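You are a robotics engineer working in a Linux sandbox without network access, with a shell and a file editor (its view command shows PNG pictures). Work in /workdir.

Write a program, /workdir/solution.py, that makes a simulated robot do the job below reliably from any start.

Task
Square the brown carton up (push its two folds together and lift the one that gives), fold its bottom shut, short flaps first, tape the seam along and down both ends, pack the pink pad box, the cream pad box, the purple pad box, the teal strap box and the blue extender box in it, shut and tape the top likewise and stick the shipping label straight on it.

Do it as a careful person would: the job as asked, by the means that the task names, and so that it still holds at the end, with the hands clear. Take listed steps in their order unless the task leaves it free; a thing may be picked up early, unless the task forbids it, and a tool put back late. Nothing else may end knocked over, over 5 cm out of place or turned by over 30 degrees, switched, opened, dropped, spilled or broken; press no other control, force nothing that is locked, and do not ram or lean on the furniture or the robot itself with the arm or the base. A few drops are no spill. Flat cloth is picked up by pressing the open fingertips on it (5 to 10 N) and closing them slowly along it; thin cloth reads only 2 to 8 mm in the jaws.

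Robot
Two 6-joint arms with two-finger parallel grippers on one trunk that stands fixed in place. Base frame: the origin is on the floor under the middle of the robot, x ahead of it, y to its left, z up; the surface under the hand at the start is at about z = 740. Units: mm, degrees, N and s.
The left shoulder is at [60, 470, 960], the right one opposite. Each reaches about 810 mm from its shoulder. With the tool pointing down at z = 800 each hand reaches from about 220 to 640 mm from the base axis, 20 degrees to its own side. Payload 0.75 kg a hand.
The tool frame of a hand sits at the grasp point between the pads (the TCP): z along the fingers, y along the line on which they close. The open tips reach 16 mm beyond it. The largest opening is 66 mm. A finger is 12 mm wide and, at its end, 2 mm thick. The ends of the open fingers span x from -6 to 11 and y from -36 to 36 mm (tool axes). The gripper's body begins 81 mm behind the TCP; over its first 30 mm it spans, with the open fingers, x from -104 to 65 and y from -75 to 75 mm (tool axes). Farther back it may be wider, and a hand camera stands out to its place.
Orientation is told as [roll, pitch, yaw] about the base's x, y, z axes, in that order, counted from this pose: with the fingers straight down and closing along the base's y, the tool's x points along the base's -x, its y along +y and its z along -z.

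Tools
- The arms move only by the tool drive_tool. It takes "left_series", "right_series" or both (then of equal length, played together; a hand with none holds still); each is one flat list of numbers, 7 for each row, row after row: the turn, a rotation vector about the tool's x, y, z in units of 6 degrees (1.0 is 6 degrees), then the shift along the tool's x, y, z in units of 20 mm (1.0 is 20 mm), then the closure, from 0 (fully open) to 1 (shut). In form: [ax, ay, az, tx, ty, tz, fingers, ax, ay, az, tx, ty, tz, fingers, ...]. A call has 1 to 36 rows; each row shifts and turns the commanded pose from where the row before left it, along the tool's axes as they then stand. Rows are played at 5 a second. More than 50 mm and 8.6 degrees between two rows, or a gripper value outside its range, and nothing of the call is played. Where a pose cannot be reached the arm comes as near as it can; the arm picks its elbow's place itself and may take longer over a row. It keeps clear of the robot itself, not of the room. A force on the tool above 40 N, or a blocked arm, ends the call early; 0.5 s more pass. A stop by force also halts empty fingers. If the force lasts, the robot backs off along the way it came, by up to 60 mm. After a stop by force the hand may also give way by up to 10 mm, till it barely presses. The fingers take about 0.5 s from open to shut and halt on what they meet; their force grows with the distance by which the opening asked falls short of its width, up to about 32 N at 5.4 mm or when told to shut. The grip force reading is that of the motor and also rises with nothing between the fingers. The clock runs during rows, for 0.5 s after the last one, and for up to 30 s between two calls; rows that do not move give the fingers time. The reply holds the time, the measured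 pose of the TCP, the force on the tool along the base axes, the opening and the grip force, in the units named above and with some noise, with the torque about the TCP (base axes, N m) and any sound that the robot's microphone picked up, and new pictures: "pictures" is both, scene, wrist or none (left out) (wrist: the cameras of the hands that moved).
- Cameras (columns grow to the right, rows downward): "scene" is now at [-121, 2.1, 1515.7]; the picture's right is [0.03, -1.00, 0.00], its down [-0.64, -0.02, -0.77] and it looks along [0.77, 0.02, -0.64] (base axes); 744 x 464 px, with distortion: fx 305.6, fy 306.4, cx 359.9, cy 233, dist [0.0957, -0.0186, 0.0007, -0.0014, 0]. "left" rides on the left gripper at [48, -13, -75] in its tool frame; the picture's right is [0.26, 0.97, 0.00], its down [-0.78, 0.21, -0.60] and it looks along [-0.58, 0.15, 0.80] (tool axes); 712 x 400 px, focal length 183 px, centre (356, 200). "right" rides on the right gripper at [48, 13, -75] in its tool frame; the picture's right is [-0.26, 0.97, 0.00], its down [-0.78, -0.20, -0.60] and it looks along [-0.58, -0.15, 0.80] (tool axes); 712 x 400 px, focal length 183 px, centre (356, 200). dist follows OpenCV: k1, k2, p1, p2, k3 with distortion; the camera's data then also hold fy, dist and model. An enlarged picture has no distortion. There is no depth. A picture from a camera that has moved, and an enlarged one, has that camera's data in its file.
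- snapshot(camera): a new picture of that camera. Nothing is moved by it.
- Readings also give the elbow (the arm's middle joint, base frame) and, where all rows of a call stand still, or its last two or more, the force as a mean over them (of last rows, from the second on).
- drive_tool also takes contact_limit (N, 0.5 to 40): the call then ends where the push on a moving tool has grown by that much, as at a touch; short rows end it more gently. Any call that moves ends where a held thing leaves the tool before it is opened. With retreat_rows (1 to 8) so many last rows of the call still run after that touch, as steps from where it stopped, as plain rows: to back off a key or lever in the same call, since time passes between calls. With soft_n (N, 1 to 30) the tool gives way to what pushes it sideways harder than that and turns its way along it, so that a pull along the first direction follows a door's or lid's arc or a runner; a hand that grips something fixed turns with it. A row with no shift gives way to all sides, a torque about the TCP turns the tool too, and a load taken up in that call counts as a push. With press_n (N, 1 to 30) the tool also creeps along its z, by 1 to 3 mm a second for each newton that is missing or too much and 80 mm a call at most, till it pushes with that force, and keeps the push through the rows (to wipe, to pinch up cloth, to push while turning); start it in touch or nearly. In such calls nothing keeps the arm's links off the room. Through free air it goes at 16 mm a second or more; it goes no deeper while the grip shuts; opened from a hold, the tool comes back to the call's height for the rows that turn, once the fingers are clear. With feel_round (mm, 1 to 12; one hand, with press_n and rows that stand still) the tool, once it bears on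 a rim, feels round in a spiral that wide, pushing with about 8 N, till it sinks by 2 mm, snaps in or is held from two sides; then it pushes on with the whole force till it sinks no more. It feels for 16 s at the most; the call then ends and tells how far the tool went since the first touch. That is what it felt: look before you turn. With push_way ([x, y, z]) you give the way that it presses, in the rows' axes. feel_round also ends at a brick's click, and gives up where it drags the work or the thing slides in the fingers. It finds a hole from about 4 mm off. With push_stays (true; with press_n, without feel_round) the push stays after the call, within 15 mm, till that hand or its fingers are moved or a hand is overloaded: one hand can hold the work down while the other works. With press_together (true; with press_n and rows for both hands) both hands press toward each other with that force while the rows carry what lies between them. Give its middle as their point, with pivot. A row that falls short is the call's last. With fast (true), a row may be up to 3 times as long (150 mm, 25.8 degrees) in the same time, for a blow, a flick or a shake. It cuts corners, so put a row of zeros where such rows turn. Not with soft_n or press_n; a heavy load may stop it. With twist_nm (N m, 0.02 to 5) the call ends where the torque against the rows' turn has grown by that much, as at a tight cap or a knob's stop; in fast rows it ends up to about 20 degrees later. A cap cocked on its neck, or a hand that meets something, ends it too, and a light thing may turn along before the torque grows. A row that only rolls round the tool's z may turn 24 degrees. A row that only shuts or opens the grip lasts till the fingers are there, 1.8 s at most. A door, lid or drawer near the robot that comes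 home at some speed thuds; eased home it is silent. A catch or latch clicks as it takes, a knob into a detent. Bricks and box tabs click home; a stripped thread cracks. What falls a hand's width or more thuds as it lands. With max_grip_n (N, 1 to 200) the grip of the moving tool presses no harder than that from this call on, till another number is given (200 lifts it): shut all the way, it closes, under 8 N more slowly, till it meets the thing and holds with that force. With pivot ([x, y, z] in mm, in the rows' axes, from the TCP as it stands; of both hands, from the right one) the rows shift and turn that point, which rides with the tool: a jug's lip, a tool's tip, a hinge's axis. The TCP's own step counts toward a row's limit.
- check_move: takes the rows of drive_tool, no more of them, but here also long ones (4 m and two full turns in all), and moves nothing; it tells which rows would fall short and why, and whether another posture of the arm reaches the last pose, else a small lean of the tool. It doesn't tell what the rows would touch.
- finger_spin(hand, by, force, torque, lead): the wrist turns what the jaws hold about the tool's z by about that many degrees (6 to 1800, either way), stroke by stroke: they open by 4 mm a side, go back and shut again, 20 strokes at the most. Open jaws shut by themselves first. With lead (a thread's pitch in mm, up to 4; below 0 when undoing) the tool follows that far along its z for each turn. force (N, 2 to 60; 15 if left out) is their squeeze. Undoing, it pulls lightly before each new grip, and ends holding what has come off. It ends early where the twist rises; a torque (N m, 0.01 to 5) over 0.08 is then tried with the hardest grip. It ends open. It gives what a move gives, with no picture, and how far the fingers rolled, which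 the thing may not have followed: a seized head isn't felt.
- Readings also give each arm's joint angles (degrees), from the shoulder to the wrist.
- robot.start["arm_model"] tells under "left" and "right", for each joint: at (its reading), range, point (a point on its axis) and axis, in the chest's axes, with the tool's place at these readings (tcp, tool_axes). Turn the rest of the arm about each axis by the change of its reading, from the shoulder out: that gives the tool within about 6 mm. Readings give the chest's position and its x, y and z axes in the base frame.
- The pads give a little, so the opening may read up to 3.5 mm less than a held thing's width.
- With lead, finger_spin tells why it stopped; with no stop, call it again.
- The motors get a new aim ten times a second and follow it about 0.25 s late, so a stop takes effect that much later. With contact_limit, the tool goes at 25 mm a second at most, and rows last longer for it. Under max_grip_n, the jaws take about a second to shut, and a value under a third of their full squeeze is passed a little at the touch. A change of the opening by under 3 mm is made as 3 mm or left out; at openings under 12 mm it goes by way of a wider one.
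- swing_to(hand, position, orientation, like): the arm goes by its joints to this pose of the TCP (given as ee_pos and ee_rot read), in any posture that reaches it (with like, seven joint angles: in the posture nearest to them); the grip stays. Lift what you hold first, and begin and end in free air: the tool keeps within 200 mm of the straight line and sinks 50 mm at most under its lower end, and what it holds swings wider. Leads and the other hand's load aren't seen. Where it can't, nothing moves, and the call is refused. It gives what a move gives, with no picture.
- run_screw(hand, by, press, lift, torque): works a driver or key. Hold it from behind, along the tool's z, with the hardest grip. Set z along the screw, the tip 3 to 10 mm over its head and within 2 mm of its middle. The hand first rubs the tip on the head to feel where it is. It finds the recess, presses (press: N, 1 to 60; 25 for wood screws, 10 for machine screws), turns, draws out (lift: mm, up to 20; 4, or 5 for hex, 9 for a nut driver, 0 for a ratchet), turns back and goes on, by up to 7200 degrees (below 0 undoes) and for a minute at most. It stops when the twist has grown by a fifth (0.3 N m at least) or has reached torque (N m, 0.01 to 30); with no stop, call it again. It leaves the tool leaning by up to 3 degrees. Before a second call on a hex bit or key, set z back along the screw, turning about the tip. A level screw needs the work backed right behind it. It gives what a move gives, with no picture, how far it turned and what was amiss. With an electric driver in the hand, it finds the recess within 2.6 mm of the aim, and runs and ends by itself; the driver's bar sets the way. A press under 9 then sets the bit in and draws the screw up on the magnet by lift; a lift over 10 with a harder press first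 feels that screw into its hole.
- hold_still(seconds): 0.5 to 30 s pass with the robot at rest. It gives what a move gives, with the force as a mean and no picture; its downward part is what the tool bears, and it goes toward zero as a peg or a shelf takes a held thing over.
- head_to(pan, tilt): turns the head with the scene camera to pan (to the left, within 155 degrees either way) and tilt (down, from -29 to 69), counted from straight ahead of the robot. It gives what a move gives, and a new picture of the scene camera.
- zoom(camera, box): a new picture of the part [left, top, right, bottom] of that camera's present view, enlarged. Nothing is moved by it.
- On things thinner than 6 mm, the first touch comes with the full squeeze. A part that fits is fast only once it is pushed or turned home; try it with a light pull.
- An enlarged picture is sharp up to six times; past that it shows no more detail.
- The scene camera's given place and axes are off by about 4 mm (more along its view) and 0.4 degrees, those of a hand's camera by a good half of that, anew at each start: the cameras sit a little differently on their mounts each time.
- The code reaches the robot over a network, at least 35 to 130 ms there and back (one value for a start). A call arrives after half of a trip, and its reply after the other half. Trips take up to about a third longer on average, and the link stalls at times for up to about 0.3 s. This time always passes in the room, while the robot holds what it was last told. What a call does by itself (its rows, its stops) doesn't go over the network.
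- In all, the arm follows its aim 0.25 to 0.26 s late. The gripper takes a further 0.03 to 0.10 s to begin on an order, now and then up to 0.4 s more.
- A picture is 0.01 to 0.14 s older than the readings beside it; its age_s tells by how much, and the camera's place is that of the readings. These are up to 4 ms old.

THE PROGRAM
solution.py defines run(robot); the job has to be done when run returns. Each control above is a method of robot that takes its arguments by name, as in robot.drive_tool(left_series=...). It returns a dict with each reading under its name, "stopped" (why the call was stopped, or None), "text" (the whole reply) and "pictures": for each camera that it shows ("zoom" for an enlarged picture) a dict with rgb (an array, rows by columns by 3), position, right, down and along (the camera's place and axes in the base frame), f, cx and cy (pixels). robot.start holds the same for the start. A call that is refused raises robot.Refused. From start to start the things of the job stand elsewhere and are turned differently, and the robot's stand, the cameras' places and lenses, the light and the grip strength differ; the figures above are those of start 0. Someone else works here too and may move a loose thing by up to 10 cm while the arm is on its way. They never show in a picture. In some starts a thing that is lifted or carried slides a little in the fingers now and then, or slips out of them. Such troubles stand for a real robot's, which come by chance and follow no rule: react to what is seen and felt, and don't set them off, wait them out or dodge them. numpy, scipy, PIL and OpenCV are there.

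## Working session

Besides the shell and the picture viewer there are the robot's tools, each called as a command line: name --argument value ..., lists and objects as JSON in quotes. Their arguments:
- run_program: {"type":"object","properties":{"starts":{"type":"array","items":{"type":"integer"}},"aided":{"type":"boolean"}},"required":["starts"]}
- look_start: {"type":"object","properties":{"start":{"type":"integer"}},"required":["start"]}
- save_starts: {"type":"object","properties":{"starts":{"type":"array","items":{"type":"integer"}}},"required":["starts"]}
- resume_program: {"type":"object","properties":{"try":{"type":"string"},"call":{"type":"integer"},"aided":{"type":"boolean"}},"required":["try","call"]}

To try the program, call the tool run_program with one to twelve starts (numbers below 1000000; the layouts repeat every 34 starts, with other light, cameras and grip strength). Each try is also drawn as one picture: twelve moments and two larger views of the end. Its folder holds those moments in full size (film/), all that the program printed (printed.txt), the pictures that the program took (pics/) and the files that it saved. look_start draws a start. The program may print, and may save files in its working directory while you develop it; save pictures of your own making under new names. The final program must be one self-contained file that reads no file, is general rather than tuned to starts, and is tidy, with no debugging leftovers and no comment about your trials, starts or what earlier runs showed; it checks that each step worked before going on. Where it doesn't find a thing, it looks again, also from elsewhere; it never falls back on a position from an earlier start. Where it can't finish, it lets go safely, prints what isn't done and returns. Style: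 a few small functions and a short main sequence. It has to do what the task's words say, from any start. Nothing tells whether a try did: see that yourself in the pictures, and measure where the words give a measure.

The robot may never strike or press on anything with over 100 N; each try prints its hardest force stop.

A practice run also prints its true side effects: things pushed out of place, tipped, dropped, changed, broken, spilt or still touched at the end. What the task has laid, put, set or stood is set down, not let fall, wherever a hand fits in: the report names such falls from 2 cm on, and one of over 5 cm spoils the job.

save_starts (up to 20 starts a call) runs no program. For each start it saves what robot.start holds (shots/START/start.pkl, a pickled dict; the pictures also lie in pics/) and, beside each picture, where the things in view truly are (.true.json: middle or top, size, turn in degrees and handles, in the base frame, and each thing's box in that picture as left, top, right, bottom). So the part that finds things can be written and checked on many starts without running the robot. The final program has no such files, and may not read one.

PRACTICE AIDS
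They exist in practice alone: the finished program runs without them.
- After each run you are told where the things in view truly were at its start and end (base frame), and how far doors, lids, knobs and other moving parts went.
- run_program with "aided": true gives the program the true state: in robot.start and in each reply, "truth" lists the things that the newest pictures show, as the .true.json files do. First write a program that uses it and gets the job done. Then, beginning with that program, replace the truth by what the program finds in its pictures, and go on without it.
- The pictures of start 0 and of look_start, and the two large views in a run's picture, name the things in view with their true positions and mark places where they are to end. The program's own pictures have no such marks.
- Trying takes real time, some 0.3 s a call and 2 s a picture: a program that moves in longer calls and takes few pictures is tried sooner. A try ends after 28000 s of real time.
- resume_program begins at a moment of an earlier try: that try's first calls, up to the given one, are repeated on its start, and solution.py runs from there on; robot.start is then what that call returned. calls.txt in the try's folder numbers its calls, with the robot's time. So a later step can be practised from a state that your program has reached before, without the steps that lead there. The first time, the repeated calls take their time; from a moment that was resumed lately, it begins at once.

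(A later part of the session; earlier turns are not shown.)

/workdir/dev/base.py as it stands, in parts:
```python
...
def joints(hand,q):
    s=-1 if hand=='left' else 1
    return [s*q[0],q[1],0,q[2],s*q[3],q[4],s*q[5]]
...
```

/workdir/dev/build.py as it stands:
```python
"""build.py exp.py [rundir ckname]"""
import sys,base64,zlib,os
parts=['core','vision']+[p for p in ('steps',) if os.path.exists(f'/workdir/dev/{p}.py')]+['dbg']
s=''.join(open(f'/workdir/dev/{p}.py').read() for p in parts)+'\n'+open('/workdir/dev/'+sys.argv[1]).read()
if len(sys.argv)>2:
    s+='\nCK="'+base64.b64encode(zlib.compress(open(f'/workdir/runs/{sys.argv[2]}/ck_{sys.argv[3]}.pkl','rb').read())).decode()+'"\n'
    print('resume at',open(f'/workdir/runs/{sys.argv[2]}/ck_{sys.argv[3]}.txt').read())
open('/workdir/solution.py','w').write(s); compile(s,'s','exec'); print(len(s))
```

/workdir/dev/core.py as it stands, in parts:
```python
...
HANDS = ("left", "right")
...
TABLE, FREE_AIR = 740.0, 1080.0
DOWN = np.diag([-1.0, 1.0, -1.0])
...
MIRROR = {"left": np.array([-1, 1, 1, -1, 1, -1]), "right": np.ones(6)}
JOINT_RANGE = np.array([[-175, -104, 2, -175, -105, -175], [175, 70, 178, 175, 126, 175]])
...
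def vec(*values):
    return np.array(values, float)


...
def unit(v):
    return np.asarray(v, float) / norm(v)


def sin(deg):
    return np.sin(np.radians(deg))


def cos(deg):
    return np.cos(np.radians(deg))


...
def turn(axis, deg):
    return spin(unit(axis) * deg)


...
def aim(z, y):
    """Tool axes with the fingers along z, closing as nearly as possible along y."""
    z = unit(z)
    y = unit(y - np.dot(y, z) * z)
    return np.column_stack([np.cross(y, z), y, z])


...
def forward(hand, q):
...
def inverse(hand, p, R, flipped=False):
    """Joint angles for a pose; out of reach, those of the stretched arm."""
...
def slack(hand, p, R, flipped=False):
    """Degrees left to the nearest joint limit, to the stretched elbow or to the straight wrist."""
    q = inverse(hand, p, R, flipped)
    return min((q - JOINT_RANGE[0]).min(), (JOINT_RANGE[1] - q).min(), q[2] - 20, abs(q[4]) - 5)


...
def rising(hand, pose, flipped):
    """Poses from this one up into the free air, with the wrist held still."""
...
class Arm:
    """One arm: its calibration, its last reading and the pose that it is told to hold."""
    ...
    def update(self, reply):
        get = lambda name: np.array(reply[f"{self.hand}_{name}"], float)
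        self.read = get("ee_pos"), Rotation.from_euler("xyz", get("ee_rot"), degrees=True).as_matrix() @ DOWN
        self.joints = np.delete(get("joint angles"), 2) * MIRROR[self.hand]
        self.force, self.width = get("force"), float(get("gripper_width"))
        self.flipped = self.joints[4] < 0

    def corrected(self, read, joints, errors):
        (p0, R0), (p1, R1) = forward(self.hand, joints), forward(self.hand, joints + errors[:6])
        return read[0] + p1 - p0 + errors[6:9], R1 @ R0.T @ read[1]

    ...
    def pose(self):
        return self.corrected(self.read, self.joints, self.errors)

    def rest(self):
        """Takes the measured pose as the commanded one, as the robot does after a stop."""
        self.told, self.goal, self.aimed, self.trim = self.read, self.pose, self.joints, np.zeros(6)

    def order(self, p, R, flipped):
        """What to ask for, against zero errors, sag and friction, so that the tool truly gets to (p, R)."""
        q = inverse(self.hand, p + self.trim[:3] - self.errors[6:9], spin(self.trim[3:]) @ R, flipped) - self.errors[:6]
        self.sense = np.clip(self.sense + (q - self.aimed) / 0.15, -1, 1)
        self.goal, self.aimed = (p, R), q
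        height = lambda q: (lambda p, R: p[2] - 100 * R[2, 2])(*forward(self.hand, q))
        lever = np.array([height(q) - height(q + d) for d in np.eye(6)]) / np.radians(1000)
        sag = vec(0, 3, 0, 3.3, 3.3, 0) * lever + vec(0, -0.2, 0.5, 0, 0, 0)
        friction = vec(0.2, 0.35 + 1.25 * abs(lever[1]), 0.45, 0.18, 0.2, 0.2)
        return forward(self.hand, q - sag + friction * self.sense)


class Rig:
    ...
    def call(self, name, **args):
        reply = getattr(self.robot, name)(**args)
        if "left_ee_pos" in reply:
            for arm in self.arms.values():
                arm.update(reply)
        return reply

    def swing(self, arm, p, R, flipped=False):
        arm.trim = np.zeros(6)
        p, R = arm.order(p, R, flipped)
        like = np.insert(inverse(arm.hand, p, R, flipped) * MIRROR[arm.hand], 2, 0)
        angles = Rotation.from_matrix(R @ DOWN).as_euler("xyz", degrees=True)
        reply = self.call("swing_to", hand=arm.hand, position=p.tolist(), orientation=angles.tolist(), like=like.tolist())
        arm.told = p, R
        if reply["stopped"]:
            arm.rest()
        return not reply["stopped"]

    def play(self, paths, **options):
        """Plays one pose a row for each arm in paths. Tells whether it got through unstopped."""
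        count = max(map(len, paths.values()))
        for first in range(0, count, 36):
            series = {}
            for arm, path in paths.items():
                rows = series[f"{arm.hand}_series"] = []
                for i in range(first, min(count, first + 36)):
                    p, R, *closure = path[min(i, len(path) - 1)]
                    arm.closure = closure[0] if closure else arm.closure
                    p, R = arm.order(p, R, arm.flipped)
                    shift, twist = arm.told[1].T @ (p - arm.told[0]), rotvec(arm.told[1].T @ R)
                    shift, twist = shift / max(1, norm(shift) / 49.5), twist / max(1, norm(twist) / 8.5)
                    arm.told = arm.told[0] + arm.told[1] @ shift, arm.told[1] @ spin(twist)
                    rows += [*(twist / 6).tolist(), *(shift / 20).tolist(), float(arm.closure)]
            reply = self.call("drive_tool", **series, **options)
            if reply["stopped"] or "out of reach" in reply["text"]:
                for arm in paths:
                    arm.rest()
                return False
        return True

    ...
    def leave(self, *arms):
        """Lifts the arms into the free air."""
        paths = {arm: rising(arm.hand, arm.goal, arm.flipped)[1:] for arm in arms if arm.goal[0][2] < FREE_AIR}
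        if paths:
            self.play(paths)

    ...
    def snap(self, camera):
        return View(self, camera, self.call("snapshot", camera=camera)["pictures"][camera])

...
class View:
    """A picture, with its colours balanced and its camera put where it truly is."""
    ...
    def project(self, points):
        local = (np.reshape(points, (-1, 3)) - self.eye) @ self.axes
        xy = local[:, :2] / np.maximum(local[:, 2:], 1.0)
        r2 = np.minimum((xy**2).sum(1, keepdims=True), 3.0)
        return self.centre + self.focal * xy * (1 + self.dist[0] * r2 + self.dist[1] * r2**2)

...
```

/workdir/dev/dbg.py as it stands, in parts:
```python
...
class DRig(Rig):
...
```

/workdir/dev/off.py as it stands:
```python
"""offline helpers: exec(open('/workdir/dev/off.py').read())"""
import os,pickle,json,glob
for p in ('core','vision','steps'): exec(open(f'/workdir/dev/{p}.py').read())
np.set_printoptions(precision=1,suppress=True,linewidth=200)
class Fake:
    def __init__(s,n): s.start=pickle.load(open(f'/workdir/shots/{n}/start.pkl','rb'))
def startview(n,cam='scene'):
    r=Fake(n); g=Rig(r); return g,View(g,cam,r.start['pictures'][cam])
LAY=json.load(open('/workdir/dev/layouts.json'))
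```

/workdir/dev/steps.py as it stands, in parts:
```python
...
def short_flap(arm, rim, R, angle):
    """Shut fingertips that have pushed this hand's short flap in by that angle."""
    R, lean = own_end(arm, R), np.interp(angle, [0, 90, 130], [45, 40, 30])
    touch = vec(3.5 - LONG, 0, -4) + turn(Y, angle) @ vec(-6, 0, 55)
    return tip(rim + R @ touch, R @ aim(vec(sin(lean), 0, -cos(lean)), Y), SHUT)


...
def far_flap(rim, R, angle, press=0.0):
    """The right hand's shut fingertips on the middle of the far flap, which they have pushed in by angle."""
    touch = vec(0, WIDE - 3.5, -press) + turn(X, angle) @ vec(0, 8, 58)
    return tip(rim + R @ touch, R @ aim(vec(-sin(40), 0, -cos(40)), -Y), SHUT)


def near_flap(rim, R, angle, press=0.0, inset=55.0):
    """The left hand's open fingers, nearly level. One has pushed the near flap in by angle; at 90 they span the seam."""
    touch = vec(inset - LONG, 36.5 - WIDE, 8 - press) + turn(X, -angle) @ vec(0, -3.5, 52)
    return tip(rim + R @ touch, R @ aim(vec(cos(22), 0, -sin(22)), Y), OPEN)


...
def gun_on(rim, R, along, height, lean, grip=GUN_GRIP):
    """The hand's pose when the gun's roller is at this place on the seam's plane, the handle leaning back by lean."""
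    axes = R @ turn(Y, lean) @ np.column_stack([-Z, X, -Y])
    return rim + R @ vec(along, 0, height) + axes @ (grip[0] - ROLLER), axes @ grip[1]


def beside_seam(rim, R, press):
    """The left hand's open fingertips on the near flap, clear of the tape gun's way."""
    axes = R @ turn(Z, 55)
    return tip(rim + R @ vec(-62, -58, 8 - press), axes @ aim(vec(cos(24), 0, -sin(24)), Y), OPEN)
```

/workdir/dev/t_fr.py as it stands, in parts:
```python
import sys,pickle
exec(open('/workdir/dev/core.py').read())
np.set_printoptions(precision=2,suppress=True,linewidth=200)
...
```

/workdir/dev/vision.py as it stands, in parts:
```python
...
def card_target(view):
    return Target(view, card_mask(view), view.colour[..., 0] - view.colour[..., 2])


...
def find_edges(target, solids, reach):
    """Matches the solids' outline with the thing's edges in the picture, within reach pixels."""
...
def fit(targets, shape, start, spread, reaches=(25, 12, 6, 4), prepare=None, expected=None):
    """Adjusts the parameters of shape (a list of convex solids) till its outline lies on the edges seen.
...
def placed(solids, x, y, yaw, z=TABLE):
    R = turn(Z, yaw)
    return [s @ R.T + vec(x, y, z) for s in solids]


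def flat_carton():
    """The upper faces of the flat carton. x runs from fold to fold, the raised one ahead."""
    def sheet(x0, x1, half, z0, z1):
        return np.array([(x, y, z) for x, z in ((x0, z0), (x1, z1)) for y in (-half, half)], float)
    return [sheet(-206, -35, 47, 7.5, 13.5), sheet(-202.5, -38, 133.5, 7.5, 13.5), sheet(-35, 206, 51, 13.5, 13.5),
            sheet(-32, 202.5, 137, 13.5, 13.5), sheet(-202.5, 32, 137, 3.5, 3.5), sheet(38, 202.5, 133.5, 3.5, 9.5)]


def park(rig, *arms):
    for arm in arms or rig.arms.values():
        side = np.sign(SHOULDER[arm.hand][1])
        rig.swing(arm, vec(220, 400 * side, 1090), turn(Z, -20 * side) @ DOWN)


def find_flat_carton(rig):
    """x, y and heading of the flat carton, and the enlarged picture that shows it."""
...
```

View /workdir/view/a.png

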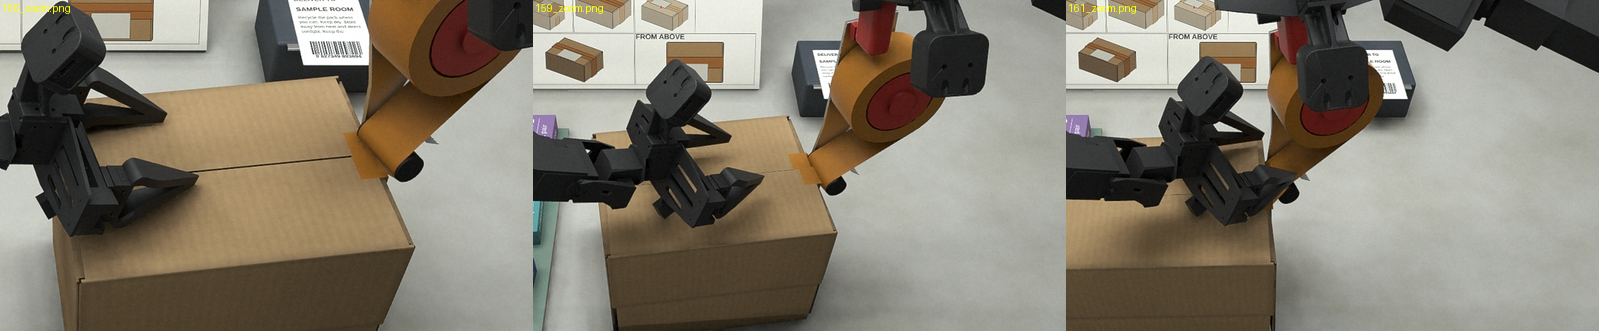

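```bash
cd /workdir
ls -la --time-style=full-iso runs/009_start*/ runs/011_start*/ | grep -E "printed|film.png|pkl|^runs"; tail -1 runs/009_start*/calls.txt; cat dev/e3.py dev/fitkin.py; cat dev/e6.py | head -20
```

```text
runs/009_start21/:
-rw-r--r--  1 agent agent 11702791 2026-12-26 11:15:24.690095003 +0000 cal.pkl
-rw-r--r--  1 agent agent  1023822 1970-01-01 00:00:00.000000000 +0000 film.png
-rw-r--r--  1 agent agent       61 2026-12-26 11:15:24.682095003 +0000 printed.txt
runs/009_start6/:
-rw-r--r--  1 agent agent 11702715 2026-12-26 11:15:23.486095057 +0000 cal.pkl
-rw-r--r--  1 agent agent  1036921 1970-01-01 00:00:00.000000000 +0000 film.png
-rw-r--r--  1 agent agent       61 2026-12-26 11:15:23.478095057 +0000 printed.txt
runs/009_start8/:
-rw-r--r--  1 agent agent 11701984 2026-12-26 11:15:22.978095080 +0000 cal.pkl
-rw-r--r--  1 agent agent   947134 1970-01-01 00:00:00.000000000 +0000 film.png
-rw-r--r--  1 agent agent       61 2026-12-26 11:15:22.958095081 +0000 printed.txt
runs/011_start3/:
-rw-r--r--  1 agent agent 1417300 1970-01-01 00:00:00.000000000 +0000 film.png
-rw-r--r--  1 agent agent  107415 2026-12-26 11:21:22.326078942 +0000 fr.pkl
-rw-r--r--  1 agent agent       0 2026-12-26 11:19:53.506082931 +0000 printed.txt
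runs/011_start6/:
-rw-r--r--  1 agent agent 1594072 1970-01-01 00:00:00.000000000 +0000 film.png
-rw-r--r--  1 agent agent  107415 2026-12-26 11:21:21.554078977 +0000 fr.pkl
-rw-r--r--  1 agent agent       0 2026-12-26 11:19:52.780298378 +0000 printed.txt
import pickle
def run(robot):
    g=Rig(robot); rng=np.random.default_rng(0)
    g.go('right',(200,-450,1050)); g.head(0,40)
    b=g.truth['teal strap box']; P=V(*b['centre']); R=turn(UP,b['yaw'])@R0
    g.go('left',P+110*UP,R); g.go('left',P+50*UP,step=15); g.show('above',['left'])
    g.snap('left')
    g.go('left',P+2*UP,step=15); g.show('at',['left']); g.fingers('left',1); g.show('grip',['left'])
    g.by('left',(0,0,150)); print(g.truth['teal strap box']); g.snap('left'); print(g.truth['teal strap box'],g.pose('left'))
    data=[]
    def rec():
        r=g.last; b=g.truth['teal strap box']
        data.append(dict(q=r['left_joint angles'],p=r['left_ee_pos'],rpy=r['left_ee_rot'],F=r['left_force'],T=r['left_torque'],cmd=g.cmd['left'],box=b,seen='teal strap box' in g.seen))
    rec()
    while len(data)<90:
        p=V(rng.uniform(250,560),rng.uniform(-120,380),rng.uniform(900,1080))
        a=rng.uniform(-110,40); t=rng.uniform(0,85) if len(data)%3 else rng.uniform(0,15)
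        z=np.cos(np.radians(t))*-UP+np.sin(np.radians(t))*V(np.cos(np.radians(a)),np.sin(np.radians(a)),0)
        R=turn(np.cross(-UP,z),t)@turn(UP,a+rng.uniform(-100,100))@R0
        q=ik('left',p,R)
        if q is None or q[2]<25 or q[2]>150 or q[4]>118 or q[4]<20 or abs(q[3])>120: continue
        path=g.line('left',(p,R),step=45,deg=8.4)
        qs=[ik('left',*w) for w in path]
        if any(x is None or x[4]<15 or x[4]>122 or abs(x[5])>165 or abs(x[3])>150 for x in qs): continue
        g.play({'left':path+[path[-1]]*2}); rec()
    pickle.dump((data,robot.start['arm_model']),open('data.pkl','wb'))
    print(data[-1])
import sys,pickle; sys.path.insert(0,'dev')
from base import *
from scipy.optimize import least_squares
data,am=pickle.load(open(sys.argv[1],'rb')); hand=sys.argv[2] if len(sys.argv)>2 else 'left'
sg=-1 if hand=='left' else 1
Q=np.array([[sg*d['q'][0],d['q'][1],d['q'][3],sg*d['q'][4],d['q'][5],sg*d['q'][6]] for d in data])
B=np.array([d['box']['centre'] for d in data]); P=np.array([d['p'] for d in data]); Rs=np.array([rot_of(d['rpy']) for d in data])
def fk(q):
    R=turn(UP,q[0]); pts=[SH[hand]]; ax=[UP,R[:,1]]; pts.append(SH[hand])
    R=R@turn([0,1,0],q[1]); e=SH[hand]+R@V(60,0,300); pts.append(e); ax.append(R[:,1])
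    R=R@turn([0,1,0],q[2]); w=e+R@V(0,0,300); pts+=[w,w,w]; ax.append(R[:,2])
    R=R@turn(UP,q[3]); ax.append(R[:,1]); R=R@turn([0,1,0],q[4]); ax.append(R[:,2]); R=R@turn(UP,q[5])
    return w+200*R[:,2],R,pts,ax
def tau(q):
    p,R,pts,ax=fk(q); e,w=pts[2],pts[3]; s=pts[0]
    M=[(0.8,s+(e-s)*.7,2),(0.32,e+(w-e)*.35,3),(0.41,e+(w-e)*.85,4),(0.12,w+R[:,2]*45,5),(0.75,w+R[:,2]*100-R[:,0]*20,6)]
    return np.array([sum(np.cross((c-pts[j])/1000,V(0,0,-9.81*m))@ax[j] for m,c,k in M if j<k) for j in range(6)])
print('fk err',np.abs([fk(q)[0]-p for q,p in zip(Q,P)]).max(0), np.max([np.degrees(Rot.from_matrix(fk(q)[1]@R.T).magnitude()) for q,R in zip(Q,Rs)]))
T=np.array([tau(q) for q in Q]); D=np.sign(np.diff(Q,axis=0,prepend=Q[:1])); print('tau',T.min(0),T.max(0))
def model(x,use):
    dq=x[3:9]+use[0]*x[9:15]*T+use[1]*x[15:21]*np.tanh(T/0.05)+use[2]*x[21:27]*D
    out=[]
    for q,d,p,R in zip(Q,dq,P,Rs):
        p1,R1=fk(q+d)[:2]; p0=fk(q)[0]; out.append(p+p1-p0+R1@x[:3]+use[3]*x[27:30])
    return np.array(out)
np.set_printoptions(precision=2)
for use in ((0,0,0,0),(1,0,0,0),(1,1,0,0),(1,1,1,0),(1,1,1,1)):
    r=least_squares(lambda x:np.r_[(model(x,use)-B).ravel(),x[3:]*0.1],np.zeros(30))
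    e=model(r.x,use)-B; print(use,'rms',e.std(0),'max',np.abs(e).max(0)); print('  off',r.x[:3],'dq',r.x[3:9],'\n  sag',r.x[9:15],'play',r.x[15:21],'dir',r.x[21:27],r.x[27:])
e=B-P-Rs@r.x[:3]; print('raw',e.mean(0),e.std(0),np.abs(e).max(0))
E=np.array([p-d['cmd'][0] for p,d in zip(P,data)]); print('track',E.mean(0),E.std(0))
def run(robot):
    g=DRig(robot); rng=np.random.default_rng(1); park(g); data=[]
    for it in range(70):
        ways={}
        for a in g.arms.values():
            s=np.sign(SHOULDER[a.hand][1])
            while True:
                k=rng.choice([25,60,150]); p=a.goal[0]+rng.normal(size=3)*k; R=spin(rng.normal(size=3)*k/8)@a.goal[1]
                if not(200<p[0]<600 and 110<p[1]*s<450 and 900<p[2]<1120 and R[2,2]<0.1 and R[1,2]*s<0.3): continue
                if min(slack(a.hand,*between(a.goal,(p,R),t)) for t in np.linspace(.1,1,10))>10: break
            ways[a]=[(p,R)]
        old={a:a.goal for a in ways}; step=rng.choice([10,20,40])
        g.move(ways,step=step)
        for a in ways:
            path=np.array([inverse(a.hand,*between(old[a],ways[a][0],t)) for t in np.linspace(0,1,11)])
            data.append((a.hand,path,a.joints.copy(),a.force,np.array(g.reply[a.hand+'_torque']),step))
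    pickle.dump(data,open('fr.pkl','wb'))tail: option used in invalid context -- 1
```

```bash
cd /workdir && python3 - <<'E'
s=open('dev/core.py').read()
a=s.index("    def swing(self"); b=s.index("    def play(self")
s=s[:a]+'''    def swing(self, arm, p, R, flipped=False):
        """Takes the arm to a pose by its joints, in short legs that arch over the lower of the two ends."""
        start, end = arm.joints, inverse(arm.hand, p, R, flipped)
        legs = int(np.abs(end - start).max() // 65) + 1
        floor = min(arm.pose[0][2], p[2])
        arm.trim = np.zeros(6)
        for leg in range(1, legs + 1):
            q = start + (end - start) * leg / legs
            while leg < legs and forward(arm.hand, q)[0][2] < floor and q[1] > JOINT_RANGE[0, 1] + 10:
                q[1] -= 3
            arm.told = arm.order(*forward(arm.hand, q), q[4] < 0)
            like = np.insert(q * MIRROR[arm.hand], 2, 0)
            angles = Rotation.from_matrix(arm.told[1] @ DOWN).as_euler("xyz", degrees=True)
            if self.call("swing_to", hand=arm.hand, position=arm.told[0].tolist(), orientation=angles.tolist(), like=like.tolist())["stopped"]:
                arm.rest()
                return False
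        return True

'''+s[b:]
s=s.replace("        self.goal, self.aimed = (p, R), q\n","        self.goal, self.aimed = (p, R), q\n")
open('dev/core.py','w').write(s)
E
cat > dev/e21.py <<'E'
def run(robot):
    g=DRig(robot); rng=np.random.default_rng(5); park(g)
    place,target=find_flat_carton(g); M=vec(*place[:2],TABLE)
    def pack(v): 
        d=dict(v.__dict__); d.pop('colour'); d['arm']=None; d['rgb']=cv2.imencode('.jpg',v.rgb,[1,97])[1]; return d
    data=[pack(target.view)]; track=[]
    for a in g.arms.values():
        poses=[]
        while len(poses)<22:
            az=rng.uniform(0,360); el=rng.uniform(35,90); d=rng.uniform(230,380)
            eye=M+rng.normal(size=3)*vec(25,25,0)+d*vec(cos(el)*cos(az),cos(el)*sin(az),sin(el))
            look=unit(M-eye+rng.normal(size=3)*40); R=aim(look,rng.normal(size=3))@turn(Y,28)
            p=eye-R@vec(48,0,-75); fl=len(poses)%2==1
            if p[2]<900 or p[0]<200 or abs(p[1])>450 or R[2,2]>0.3: continue
            if slack(a.hand,p,R,fl)<8: continue
            poses.append((p,R,fl,inverse(a.hand,p,R,fl)))
        poses.sort(key=lambda t:(t[2],t[3][3]*(-1 if t[2] else 1)))
        for p,R,fl,q in poses:
            try:
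                g.leave(a); top=rising(a.hand,(p,R),fl)
                g.swing(a,*top[-1],fl); 
                if len(top)>1: g.play({a:top[::-1][1:]})
            except robot.Refused as e: print('refused',a.joints,q,e); continue
            track.append((a.hand,a.aimed.copy(),a.sense.copy(),inverse(a.hand,*a.told,fl),a.joints.copy(),a.force))
            data.append(pack(g.snap(a.hand)))
        g.leave(a); park(g,a)
    pickle.dump((place,data,track,g.white,g.truth),open('cal.pkl','wb'))
E
python3 dev/build.py e21.py
```

```text
32931
```

run_program --starts '[6,8,21]' --aided true

```text
start 6: the program ran to its end; ended at 286 s after 226 calls; force stops 0; side effects: none; picture: runs/041_start6/film.png
truly, at the start (base frame, mm): brown carton middle [420.0, -65.0, 742.0], turned -90.0 degrees; pink pad box middle [493.0, 284.0, 767.0], turned 3.0 degrees; brown carton inside top [375.0, -65.0, 828.0], turned -90.0 degrees; cream pad box middle [348.0, 282.0, 767.0], turned -2.0 degrees; purple pad box middle [538.0, 198.0, 767.0], turned 1.0 degrees; teal strap box middle [415.0, 197.0, 764.0], turned 4.0 degrees; blue extender box middle [303.0, 196.0, 764.0], turned -3.0 degrees; shipping label middle [654.0, -275.0, 815.0], turned -90.0 degrees; goods board middle [423.0, 240.0, 744.0], turned -89.0 degrees; brown carton left bottom flap middle [330.0, -30.0, 749.0], turned to 0.0 degrees (shut 90.0, open 0.0); brown carton front bottom flap middle [326.0, -65.0, 742.0], turned to 0.0 degrees (shut 90.0, open 0.0); brown carton left wall middle [420.0, -30.0, 749.0], turned to 2.0 degrees (shut 90.0, open 0.0); brown carton back bottom flap middle [326.0, -235.0, 752.0], turned to 0.0 degrees (shut 90.0, open 0.0); brown carton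 back wall middle [420.0, -235.0, 752.0], turned to 178.0 degrees (shut 90.0, open 0.0); brown carton left top flap middle [510.0, -30.0, 749.0], turned to 0.0 degrees (shut 90.0, open 0.0); brown carton front top flap middle [514.0, -65.0, 742.0], turned to 0.0 degrees (shut 90.0, open 0.0)
truly, at the end (base frame, mm): brown carton middle [420.0, -65.0, 742.0], turned -90.0 degrees; pink pad box middle [493.0, 284.0, 767.0], turned 3.0 degrees; brown carton inside top [375.0, -65.0, 828.0], turned -90.0 degrees; cream pad box middle [348.0, 282.0, 767.0], turned -2.0 degrees; purple pad box middle [538.0, 198.0, 767.0], turned 1.0 degrees; teal strap box middle [415.0, 197.0, 764.0], turned 4.0 degrees; blue extender box middle [303.0, 196.0, 764.0], turned -3.0 degrees; shipping label middle [654.0, -275.0, 815.0], turned -90.0 degrees; brown carton right bottom flap middle [330.0, -270.0, 745.0], turned to -0.0 degrees (shut 90.0, open 0.0); brown carton back bottom flap middle [326.0, -235.0, 752.0], turned to 0.0 degrees (shut 90.0, open 0.0); red tape gun middle [440.0, -455.0, 769.0], turned 10.0 degrees; brown carton back wall middle [420.0, -235.0, 752.0], turned to 178.0 degrees (shut 90.0, open 0.0); goods board middle [423.0, 240.0, 744.0], turned -89.0 degrees
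truly, parts that move: brown carton left bottom flap turns from 90 (shut) to 0 (open) degrees: 0 at the start, 0 to 0 on the way, 0 at the end; brown carton front bottom flap turns from 90 (shut) to 0 (open) degrees: 0 at the start, 0 to 0 on the way, 0 at the end; brown carton left wall turns from 90 (shut) to 0 (open) degrees: 2 at the start, 2 to 2 on the way, 2 at the end; brown carton back bottom flap turns from 90 (shut) to 0 (open) degrees: 0 at the start, 0 to 0 on the way, 0 at the end; brown carton back wall turns from 90 (shut) to 0 (open) degrees: 178 at the start, 178 to 178 on the way, 178 at the end; brown carton left top flap turns from 90 (shut) to 0 (open) degrees: 0 at the start, 0 to 0 on the way, 0 at the end; brown carton front top flap turns from 90 (shut) to 0 (open) degrees: 0 at the start, 0 to 0 on the way, 0 at the end; brown carton back top flap turns from 90 (shut) to 0 (open) degrees: 0 at the start, 0 to 0 on the way, 0 at the end

start 8: the program ran to its end; ended at 297 s after 240 calls; force stops 0; side effects: none; picture: runs/041_start8/film.png
truly, at the start (base frame, mm): pink pad box middle [608.0, 380.0, 767.0], turned 1.0 degrees; brown carton inside top [440.0, 35.0, 828.0], turned -109.0 degrees; cream pad box middle [463.0, 382.0, 767.0], turned -4.0 degrees; purple pad box middle [652.0, 293.0, 767.0], turned -1.0 degrees; teal strap box middle [529.0, 295.0, 764.0], turned 2.0 degrees; blue extender box middle [417.0, 296.0, 764.0], turned -5.0 degrees; shipping label middle [662.0, -172.0, 815.0], turned -84.0 degrees; brown carton back bottom flap middle [338.0, -109.0, 752.0], turned to 0.0 degrees (shut 90.0, open 0.0); brown carton front bottom flap middle [394.0, 51.0, 742.0], turned to 0.0 degrees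 (shut 90.0, open 0.0); brown carton left bottom flap middle [409.0, 83.0, 749.0], turned to 0.0 degrees (shut 90.0, open 0.0); brown carton back wall middle [426.0, -140.0, 752.0], turned to 178.0 degrees (shut 90.0, open 0.0); brown carton left wall middle [494.0, 54.0, 749.0], turned to 2.0 degrees (shut 90.0, open 0.0); goods board middle [538.0, 338.0, 744.0], turned -91.0 degrees; brown carton back top flap middle [515.0, -171.0, 752.0], turned to 0.0 degrees (shut 90.0, open 0.0); brown carton front top flap middle [571.0, -11.0, 742.0], turned to 0.0 degrees (shut 90.0, open 0.0); brown carton left top flap middle [579.0, 24.0, 749.0], turned to 0.0 degrees (shut 90.0, open 0.0)
truly, at the end (base frame, mm): brown carton middle [482.0, 20.0, 742.0], turned -109.0 degrees; pink pad box middle [608.0, 380.0, 767.0], turned 1.0 degrees; brown carton inside top [440.0, 35.0, 828.0], turned -109.0 degrees; cream pad box middle [463.0, 382.0, 767.0], turned -4.0 degrees; purple pad box middle [652.0, 293.0, 767.0], turned -1.0 degrees; teal strap box middle [529.0, 295.0, 764.0], turned 2.0 degrees; blue extender box middle [417.0, 296.0, 764.0], turned -5.0 degrees; shipping label middle [662.0, -172.0, 815.0], turned -84.0 degrees; brown carton right bottom flap middle [330.0, -143.0, 745.0], turned to -0.0 degrees (shut 90.0, open 0.0)
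truly, parts that move: brown carton back bottom flap turns from 90 (shut) to 0 (open) degrees: 0 at the start, 0 to 0 on the way, 0 at the end; brown carton front bottom flap turns from 90 (shut) to 0 (open) degrees: 0 at the start, 0 to 0 on the way, 0 at the end; brown carton left bottom flap turns from 90 (shut) to 0 (open) degrees: 0 at the start, 0 to 0 on the way, 0 at the end; brown carton back wall turns from 90 (shut) to 0 (open) degrees: 178 at the start, 178 to 178 on the way, 178 at the end; brown carton left wall turns from 90 (shut) to 0 (open) degrees: 2 at the start, 2 to 2 on the way, 2 at the end; brown carton back top flap turns from 90 (shut) to 0 (open) degrees: 0 at the start, 0 to 0 on the way, 0 at the end; brown carton front top flap turns from 90 (shut) to 0 (open) degrees: 0 at the start, 0 to 0 on the way, 0 at the end; brown carton left top flap turns from 90 (shut) to 0 (open) degrees: 0 at the start, 0 to 0 on the way, 0 at the end

start 21: the program ran to its end; ended at 273 s after 211 calls; force stops 0; side effects: none; picture: runs/041_start21/film.png
truly, at the start (base frame, mm): pink pad box middle [385.0, 27.0, 767.0], turned 177.0 degrees; brown carton inside top [391.0, -189.0, 828.0], turned -81.0 degrees; cream pad box middle [530.0, 13.0, 767.0], turned 172.0 degrees; purple pad box middle [349.0, 117.0, 767.0], turned 175.0 degrees; teal strap box middle [471.0, 105.0, 764.0], turned 178.0 degrees; blue extender box middle [583.0, 95.0, 764.0], turned 171.0 degrees; shipping label middle [702.0, -352.0, 815.0], turned -114.0 degrees; brown carton left bottom flap middle [341.0, -162.0, 749.0], turned to 0.0 degrees (shut 90.0, open 0.0); brown carton front bottom flap middle [342.0, -197.0, 742.0], turned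 to 0.0 degrees (shut 90.0, open 0.0); brown carton left wall middle [429.0, -147.0, 749.0], turned to 2.0 degrees (shut 90.0, open 0.0); brown carton back bottom flap middle [369.0, -365.0, 752.0], turned to 0.0 degrees (shut 90.0, open 0.0); brown carton back wall middle [462.0, -350.0, 752.0], turned to 178.0 degrees (shut 90.0, open 0.0); brown carton left top flap middle [518.0, -133.0, 749.0], turned to 0.0 degrees (shut 90.0, open 0.0); brown carton front top flap middle [528.0, -167.0, 742.0], turned to 0.0 degrees (shut 90.0, open 0.0); brown carton back top flap middle [554.0, -335.0, 752.0], turned to 0.0 degrees (shut 90.0, open 0.0); goods board middle [459.0, 63.0, 744.0], turned 85.0 degrees
truly, at the end (base frame, mm): brown carton middle [435.0, -182.0, 742.0], turned -81.0 degrees; pink pad box middle [385.0, 27.0, 767.0], turned 177.0 degrees; brown carton inside top [391.0, -189.0, 828.0], turned -81.0 degrees; cream pad box middle [530.0, 13.0, 767.0], turned 172.0 degrees; purple pad box middle [349.0, 117.0, 767.0], turned 175.0 degrees; teal strap box middle [471.0, 105.0, 764.0], turned 178.0 degrees; blue extender box middle [583.0, 95.0, 764.0], turned 171.0 degrees; shipping label middle [702.0, -352.0, 815.0], turned -114.0 degrees; brown carton back bottom flap middle [369.0, -365.0, 752.0], turned to 0.0 degrees (shut 90.0, open 0.0); brown carton right bottom flap middle [378.0, -399.0, 745.0], turned to -0.0 degrees (shut 90.0, open 0.0); brown carton back wall middle [462.0, -350.0, 752.0], turned to 178.0 degrees (shut 90.0, open 0.0); brown carton front bottom flap middle [342.0, -197.0, 742.0], turned to 0.0 degrees (shut 90.0, open 0.0); red tape gun middle [441.0, -551.0, 769.0], turned 19.0 degrees; brown carton left bottom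 flap middle [341.0, -162.0, 749.0], turned to 0.0 degrees (shut 90.0, open 0.0)
truly, parts that move: brown carton left bottom flap turns from 90 (shut) to 0 (open) degrees: 0 at the start, 0 to 0 on the way, 0 at the end; brown carton front bottom flap turns from 90 (shut) to 0 (open) degrees: 0 at the start, 0 to 0 on the way, 0 at the end; brown carton left wall turns from 90 (shut) to 0 (open) degrees: 2 at the start, 2 to 2 on the way, 2 at the end; brown carton back bottom flap turns from 90 (shut) to 0 (open) degrees: 0 at the start, 0 to 0 on the way, 0 at the end; brown carton back wall turns from 90 (shut) to 0 (open) degrees: 178 at the start, 178 to 178 on the way, 178 at the end; brown carton left top flap turns from 90 (shut) to 0 (open) degrees: 0 at the start, 0 to 0 on the way, 0 at the end; brown carton front top flap turns from 90 (shut) to 0 (open) degrees: 0 at the start, 0 to 0 on the way, 0 at the end; brown carton back top flap turns from 90 (shut) to 0 (open) degrees: 0 at the start, 0 to 0 on the way, 0 at the end
```

```bash
cd /workdir; ls runs/041*/cal.pkl; cat dev/t_cal.py dev/t_fr.py
```

```text
runs/041_start21/cal.pkl
runs/041_start6/cal.pkl
runs/041_start8/cal.pkl
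import sys,pickle,time
exec(open('/workdir/dev/core.py').read()); exec(open('/workdir/dev/vision.py').read())
np.set_printoptions(precision=2,suppress=True,linewidth=200)
class Fake: pass
def draw(t,solids,reach=4):
    im=t.view.rgb.copy(); im[t.layers[...,0]>0.5]=im[t.layers[...,0]>0.5]*0.8
    b,n=outline(t.view,solids)
    for q in t.view.project(b@np.vstack(solids)): cv2.circle(im,tuple(int(round(c)) for c in q),1,(255,0,0),-1)
    for q in find_edges(t,solids,reach)[2]: cv2.circle(im,tuple(int(round(c)) for c in q),1,(0,255,0),-1)
    return im
for d in sys.argv[1:]:
    start,data,truth=pickle.load(open(d+'/cal.pkl','rb')); rb=Fake(); rb.start=start; g=Rig(rb); views=[]
    for cam,pic,reply in data:
        for a in g.arms.values(): a.update(reply)
        views.append(View(g,cam,pic))
    c=truth['brown carton inside']; u=turn(Z,c['yaw'])@X; v=np.cross(Z,u); C=vec(*c['top'][:2],750)+45*v+85*u
    m,yaw,L,W=rectangle(views[0].onto(blobs(card_mask(views[0]))[0],750)); yaw=wrap(yaw+90,180)-90
    print(d,'true',C,c['yaw'],'rect',m,yaw,L,W,g.white)
    T=[card_target(v) for v in views[1:]]; t0=time.time()
    def prepare(x):
        for t in T: t.view.place({'scene':x[3:9],'left':x[9:24],'right':x[24:39]}[t.view.camera])
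    arm=[2,1,1,3,2,3,4,4,2,.25,.25,.25,2,2,2]
    x,q=fit(T,lambda x:placed(flat_carton(x[39:]),*x[:3]),[*m,yaw]+[0]*40,[20,20,3,.4,.4,.4,4,4,6]+arm*2+[2]*4,(45,30,20,12,6,4,3),prepare)
    print(' pose',x[:3],'scene',x[3:9],'\n L',x[9:24],'\n R',x[24:39],'\n k',x[39:],np.array(q),time.time()-t0)
    for i,t in enumerate(T): cv2.imwrite(f'/tmp/c{i}.png',draw(t,placed(flat_carton(x[39:]),*x[:3]))[:,:,::-1])
import sys,pickle
exec(open('/workdir/dev/core.py').read())
np.set_printoptions(precision=2,suppress=True,linewidth=200)
def lever(h,q):
    f=lambda q:(lambda p,R:p[2]-100*R[2,2])(*forward(h,q))
    return np.array([f(q)-f(q+d) for d in np.eye(6)*.01])/np.radians(.01)/1000
for d in sys.argv[1:]:
  data=pickle.load(open(d+'/fr.pkl','rb'))
  for h in HANDS:
    D=[x for x in data if x[0]==h]; E=np.array([x[2]-x[1][-1] for x in D]); G=np.array([lever(h,x[2]) for x in D])
    V=np.array([x[1][-1]-x[1][-3] for x in D]); M=np.array([x[1][-1]-x[1][0] for x in D]); st=np.array([x[5] for x in D])
    print(d,h)
    for j in range(6):
        ok=(np.abs(M[:,j])>3)&(V[:,j]*M[:,j]>0); s=np.sign(V[ok,j])
        A=np.c_[np.ones(ok.sum()),G[ok,j],s,s*np.abs(G[ok,j]),s*np.minimum(np.abs(M[ok,j]),15)/15]; co=np.linalg.lstsq(A,E[ok,j],rcond=1e-5)[0]; r=E[ok,j]-A@co
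        print('  ',j,ok.sum(),co,'res',r.std().round(2),'auto',np.corrcoef(r[1:],r[:-1])[0,1].round(2))
```

```bash
cd /workdir && cat > dev/t_cal2.py <<'E'
import sys,time
exec(open('/workdir/dev/off.py').read())
np.set_printoptions(precision=2)
def load(d):
    place,data,track,white,truth=pickle.load(open(d+'/cal.pkl','rb')); arms={h:Arm(h) for h in HANDS}; T=[]
    for x in data:
        v=View.__new__(View); v.__dict__.update(x); v.rgb=cv2.imdecode(x['rgb'],1); v.arm=arms.get(v.camera)
        v.colour=cv2.GaussianBlur(v.rgb.astype(np.float32),(0,0),0.8)/white[v.camera]; T.append(card_target(v))
    return place,T,track,truth
def lever(h,q):
    f=lambda q:(lambda p,R:p[2]-100*R[2,2]-20*R[2,0])(*forward(h,q))
    return np.array([f(q)-f(q+d) for d in np.eye(6)*.01])/np.radians(.01)/1000
if __name__=='__main__':
  for d in sys.argv[1:]:
    place,T,track,truth=load(d)
    c=truth['brown carton inside']; u=turn(Z,c['yaw'])@X; v=np.cross(Z,u); print(d,'true',vec(*c['top'][:2],750)+45*v+85*u,c['yaw'],place)
    for t,tr in zip(T[1:],track): t.lev=lever(t.view.camera,t.view.joints); t.sense=tr[2]
    parts={"scene": slice(3, 9), "left": slice(9, 24), "right": slice(24, 39)}
    def prepare(x):
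        for t in T:
            e=x[parts[t.view.camera]].copy()
            if t.view.arm and len(x)>39: e[:6]+=x[39:45]*t.lev+x[45:51]*np.tanh(t.lev/0.01)+x[51:57]*t.sense
            t.view.place(e)
    arm=[2,1,1,3,2,3,3,3,1.5,.25,.25,.25,2,2,2]; shape=lambda x:placed(flat_carton(),*x[:3])
    x=np.r_[place,np.zeros(36)]
    for extra in ([],[1e-4,3,3,10,10,10]+[1e-4,.3,.3,.5,.5,.5]+[.3]*6):
        x0=np.r_[x,np.zeros(len(extra))]
        x,q=fit(T,shape,x0,[20,20,3,.4,.4,.4,4,4,6]+2*arm+extra,(45,30,20,12,6,4,3) if not extra else (6,4,3),prepare,expected=np.r_[place,np.zeros(len(x0)-3)])
        prepare(x); res=[]
        for t,m in zip(T[1:],q[1:]):
            e=[find_edges(t,shape(x),4)][0]; r=((t.view.project(e[0]@np.vstack(shape(x)))-e[2])*e[1]).sum(1); res.append(np.median(np.abs(r)) if len(r) else 9)
        print(' pose',x[:3],'scene',x[3:9],'\n L',x[9:24],'\n R',x[24:39],'\n extra',x[39:],'\n match',np.percentile(q,[0,10,50]),'res px',np.percentile(res,[50,90,100]))
        pickle.dump(x,open(d+f'/fit{len(x)}.pkl','wb'))
E
time python3 dev/t_cal2.py runs/041_start6 runs/041_start8 runs/041_start21
```

```text
runs/041_start6 true [ 420. -150.  750.] -90.0 [ 428.43 -156.42  -90.05]
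 pose [ 422.81 -151.12  -89.92] scene [-0.48 -0.31 -0.11 -0.36 -2.92  1.83] 
 L [ 1.79 -0.28  0.2  -5.32 -0.5  -0.96  0.57  2.    2.09 -0.03 -0.23 -0.2   0.93 -2.62 -0.13] 
 R [ 0.09  0.02 -0.07  0.03 -1.33  2.7  -1.98 -2.24  1.7   0.12 -0.06  0.02 -2.54  0.05 -4.13] 
 extra [] 
 match [0.55 0.73 0.86] res px [0.32 0.41 0.5 ]
 pose [ 422.46 -151.12  -89.93] scene [-0.48 -0.31 -0.1  -0.44 -2.69  1.65] 
 L [ 1.78 -0.49  0.33 -5.32 -0.49 -0.97  0.64  1.53  1.6  -0.02 -0.21 -0.18  0.76 -2.45 -0.37] 
 R [ 0.09 -0.21  0.07  0.04 -1.33  2.69 -1.9  -1.86  0.7   0.12 -0.05  0.04 -2.7   0.28 -4.49] 
 extra [ 0.    0.41 -0.22 -0.17 -0.45  3.36  0.   -0.06  0.03  0.    0.02 -0.03 -0.01 -0.06 -0.03  0.    0.01 -0.  ] 
 match [0.55 0.73 0.86] res px [0.32 0.4  0.48]
runs/041_start8 true [454.88 -60.02 750.  ] -109.0 [ 444.85  -56.34 -109.23]
 pose [ 455.15  -58.09 -109.21] scene [ 0.27 -0.07 -0.14  2.06 -3.86  3.79] 
 L [ 0.46 -0.08 -0.3  -1.1   0.35 -1.26 -0.29  0.78 -0.71  0.08  0.23  0.14 -0.   -0.5   3.19] 
 R [ 0.79  0.05 -0.23 -1.72 -0.71 -3.31 -2.15  0.42  0.2   0.15  0.05  0.01  0.17  0.81  3.54] 
 extra [] 
 match [0.63 0.76 0.86] res px [0.35 0.43 0.5 ]
 pose [ 455.15  -58.11 -109.22] scene [ 0.28 -0.07 -0.13  1.97 -3.75  3.72] 
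 L [ 0.46 -0.03 -0.14 -1.1   0.35 -1.25 -0.35  0.86 -0.66  0.1   0.23  0.14 -0.07 -0.39  3.22] 
 R [ 0.8   0.06 -0.04 -1.72 -0.71 -3.31 -2.04  0.31  0.05  0.14  0.06  0.01  0.08  0.78  3.39] 
 extra [ 0.   -0.03 -0.52 -0.86  0.24  0.71  0.    0.   -0.02  0.02  0.   -0.04 -0.01  0.    0.02 -0.   -0.   -0.  ] 
 match [0.62 0.76 0.86] res px [0.34 0.4  0.5 ]
runs/041_start21 true [ 448.74 -265.91  750.  ] -81.0 [ 446.47 -260.5   -80.77]
 pose [ 450.6  -261.99  -80.45] scene [-0.02  0.05 -0.38  0.61 -1.14  6.79] 
 L [ 0.94 -0.39  0.19 -1.34  1.35 -0.99  0.15  1.15 -0.04  0.12 -0.04 -0.04 -0.51 -0.23 -1.33] 
 R [ 0.19  0.11 -0.05  1.05 -1.64  2.23 -2.01 -0.69  2.96  0.25 -0.12 -0.06 -0.52  1.03 -5.03] 
 extra [] 
 match [0.59 0.77 0.89] res px [0.36 0.45 0.59]
 pose [ 450.43 -261.91  -80.44] scene [-0.02  0.03 -0.38  0.73 -1.12  6.56] 
 L [ 0.94 -0.45  0.23 -1.35  1.34 -0.99  0.19  1.06 -0.01  0.11 -0.04 -0.04 -0.45 -0.3  -1.23] 
 R [ 0.19  0.08 -0.04  1.05 -1.65  2.21 -1.98 -0.55  2.9   0.25 -0.12 -0.06 -0.58  1.01 -4.98] 
 extra [ 0.    0.12  0.02 -0.02 -0.23  2.23  0.   -0.03  0.02  0.02  0.   -0.01 -0.01 -0.03 -0.02 -0.01 -0.   -0.01] 
 match [0.59 0.77 0.89] res px [0.35 0.45 0.65]
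real	1m23.005s
user	1m29.891s
sys	0m1.303s
```

```bash
cd /workdir && cat > /tmp/t.py <<'E'
exec(open('/workdir/dev/off.py').read())
np.set_printoptions(precision=2)
x=pickle.load(open('runs/041_start6/fit39.pkl','rb'))
d,st=pickle.load(open('runs/035_start6/ck_held.pkl','rb'))
rim=vec(369,-151,931); R=turn(Z,-83)
for h,e in (('left',x[9:24]),('right',x[24:39])):
    old=d['_arms'][h]['errors']; print(h,old); a=Arm(h)
    if h=='left':
        A=d['_arms'][h]; print('joints',A['joints'],'goal',A['goal'][0],'old pose',a.corrected(A['read'],A['joints'],old)[0],'new',a.corrected(A['read'],A['joints'],e)[0],A['trim'])
    poses=[near_flap(rim,R,90),beside_seam(rim,R,0),short_flap(a,rim,R,90)] if h=='left' else [gun_on(rim,R,0,12,0),far_flap(rim,R,90),short_flap(a,rim,R,90)]
    for p in poses:
        for fl in (False,True):
            q=inverse(h,*p[:2],fl); print('  ',q.round(),a.corrected(p,q,e)[0]-a.corrected(p,q,old)[0])
# tracking
for s in (6,8,21):
    place,data,track,white,truth=pickle.load(open(f'runs/041_start{s}/cal.pkl','rb'))
    for h in HANDS:
        for fl in (0,1):
            E=np.array([np.r_[t[4]-t[1],forward(h,t[4])[0]-forward(h,t[1])[0]] for t in track if t[0]==h and (t[4][4]<0)==fl]); print(s,h,fl,E.mean(0),E.std(0))
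E
python3 /tmp/t.py
```

```text
left [ 2.06 -0.16 -0.22 -5.38 -0.21 -0.63 -0.16  1.03  0.02  0.04 -0.1  -0.07 -0.28 -1.53 -0.92]Traceback (most recent call last):
  File "/tmp/t.py", line 9, in <module>
    A=d['_arms'][h]; print('joints',A['joints'],'goal',A['goal'][0],'old pose',a.corrected(A['read'],A['joints'],old)[0],'new',a.corrected(A['read'],A['joints'],e)[0],A['trim'])
                                                                                                                                                                       ~^^^^^^^^
KeyError: 'trim'
```

```bash
cd /workdir && sed -i "s/,A\['trim'\])/)/" /tmp/t.py && python3 /tmp/t.py
```

```text
left [ 2.06 -0.16 -0.22 -5.38 -0.21 -0.63 -0.16  1.03  0.02  0.04 -0.1  -0.07 -0.28 -1.53 -0.92]
joints [ -56.    31.2   94.5 -121.7   23.   137. ] goal [377.64 -70.31 930.49] old pose [379.11 -73.17 944.63] new [376.83 -71.77 944.17]
   [ -52.   30.   94. -106.   30.  121.] [-2.1   1.19 -0.32]
   [-52.  30.  94.  74. -30. -59.] [-3.65  0.52  0.75]
   [ -82.   34.   85.   83.   48. -109.] [-2.55  0.67  0.5 ]
   [-82.  34.  85. -97. -48.  71.] [-1.51  2.3   0.98]
   [-56.  34.  71. -26.  41.  42.] [-1.86  0.56  0.74]
   [ -56.   34.   71.  154.  -41. -138.] [-3.43  1.4  -0.14]
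right [-0.1  -0.2  -0.06  0.08 -1.35  2.47 -1.97 -2.11  0.88  0.19 -0.12 -0.04 -1.85  0.26 -3.13]
   [  60.  -10.  100.  -49.   60. -114.] [-0.5   1.46 -0.53]
   [ 60. -10. 100. 131. -60.  66.] [-0.46  1.57 -0.45]
   [ 28.  14. 103.  46.  57. -93.] [-1.05  0.9  -0.87]
   [  28.   14.  103. -134.  -57.   87.] [-0.91  0.88 -0.85]
   [  19.    7.  114.   47.   60. -102.] [-0.87  0.83 -0.64]
   [  19.    7.  114. -133.  -60.   78.] [-0.73  0.79 -0.63]
6 left 0 [-0.05 -0.3   0.26 -0.09 -0.16  0.29 -0.17  0.02  2.14] [0.15 0.36 0.7  0.5  0.41 0.49 1.83 1.41 1.8 ]
6 left 1 [ 0.01 -0.12 -0.04  0.13 -0.   -0.24  0.29  0.04  1.65] [0.19 0.4  0.73 0.47 0.4  0.56 1.57 1.88 1.67]
6 right 0 [-0.09 -0.09 -0.26 -0.03 -0.01 -0.03  1.    0.49  1.85] [0.3  0.26 0.39 0.25 0.33 0.31 1.37 1.69 1.7 ]
6 right 1 [-0.09 -0.11 -0.26 -0.16 -0.08 -0.2   1.25  0.15  2.33] [0.22 0.31 0.53 0.16 0.31 0.3  2.4  1.49 1.01]
8 left 0 [-0.04 -0.12  0.05  0.16 -0.17 -0.    0.3  -0.22  1.26] [0.1  0.21 0.37 0.16 0.29 0.27 1.05 1.27 0.92]
8 left 1 [ 0.01 -0.12 -0.04 -0.01  0.1  -0.16  0.31 -0.17  1.37] [0.18 0.25 0.46 0.38 0.28 0.57 0.98 1.92 0.92]
8 right 0 [ 0.01 -0.23  0.05  0.11 -0.13  0.   -0.12  0.39  1.96] [0.14 0.2  0.31 0.1  0.35 0.26 1.28 0.96 1.24]
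8 right 1 [ 0.03 -0.24  0.05 -0.16  0.09  0.03  0.22 -0.15  1.98] [0.16 0.26 0.33 0.14 0.29 0.29 1.25 1.4  1.1 ]
21 left 0 [-0.02 -0.35  0.23  0.12 -0.1   0.2  -0.28 -0.18  2.85] [0.22 0.51 0.82 0.29 0.3  0.45 2.84 1.33 1.79]
21 left 1 [-0.11 -0.15  0.04 -0.32 -0.    0.22 -1.04 -0.9   2.03] [0.23 0.42 0.88 0.54 0.35 0.59 2.27 1.84 1.38]
21 right 0 [ 0.06 -0.26  0.14 -0.03 -0.03  0.19 -0.69  0.2   1.46] [0.24 0.23 0.49 0.31 0.24 0.44 1.77 1.8  1.59]
21 right 1 [ 0.05 -0.29  0.05 -0.2   0.03  0.16 -0.17  0.03  1.79] [0.27 0.36 0.24 0.27 0.3  0.47 1.4  1.55 1.71]
```

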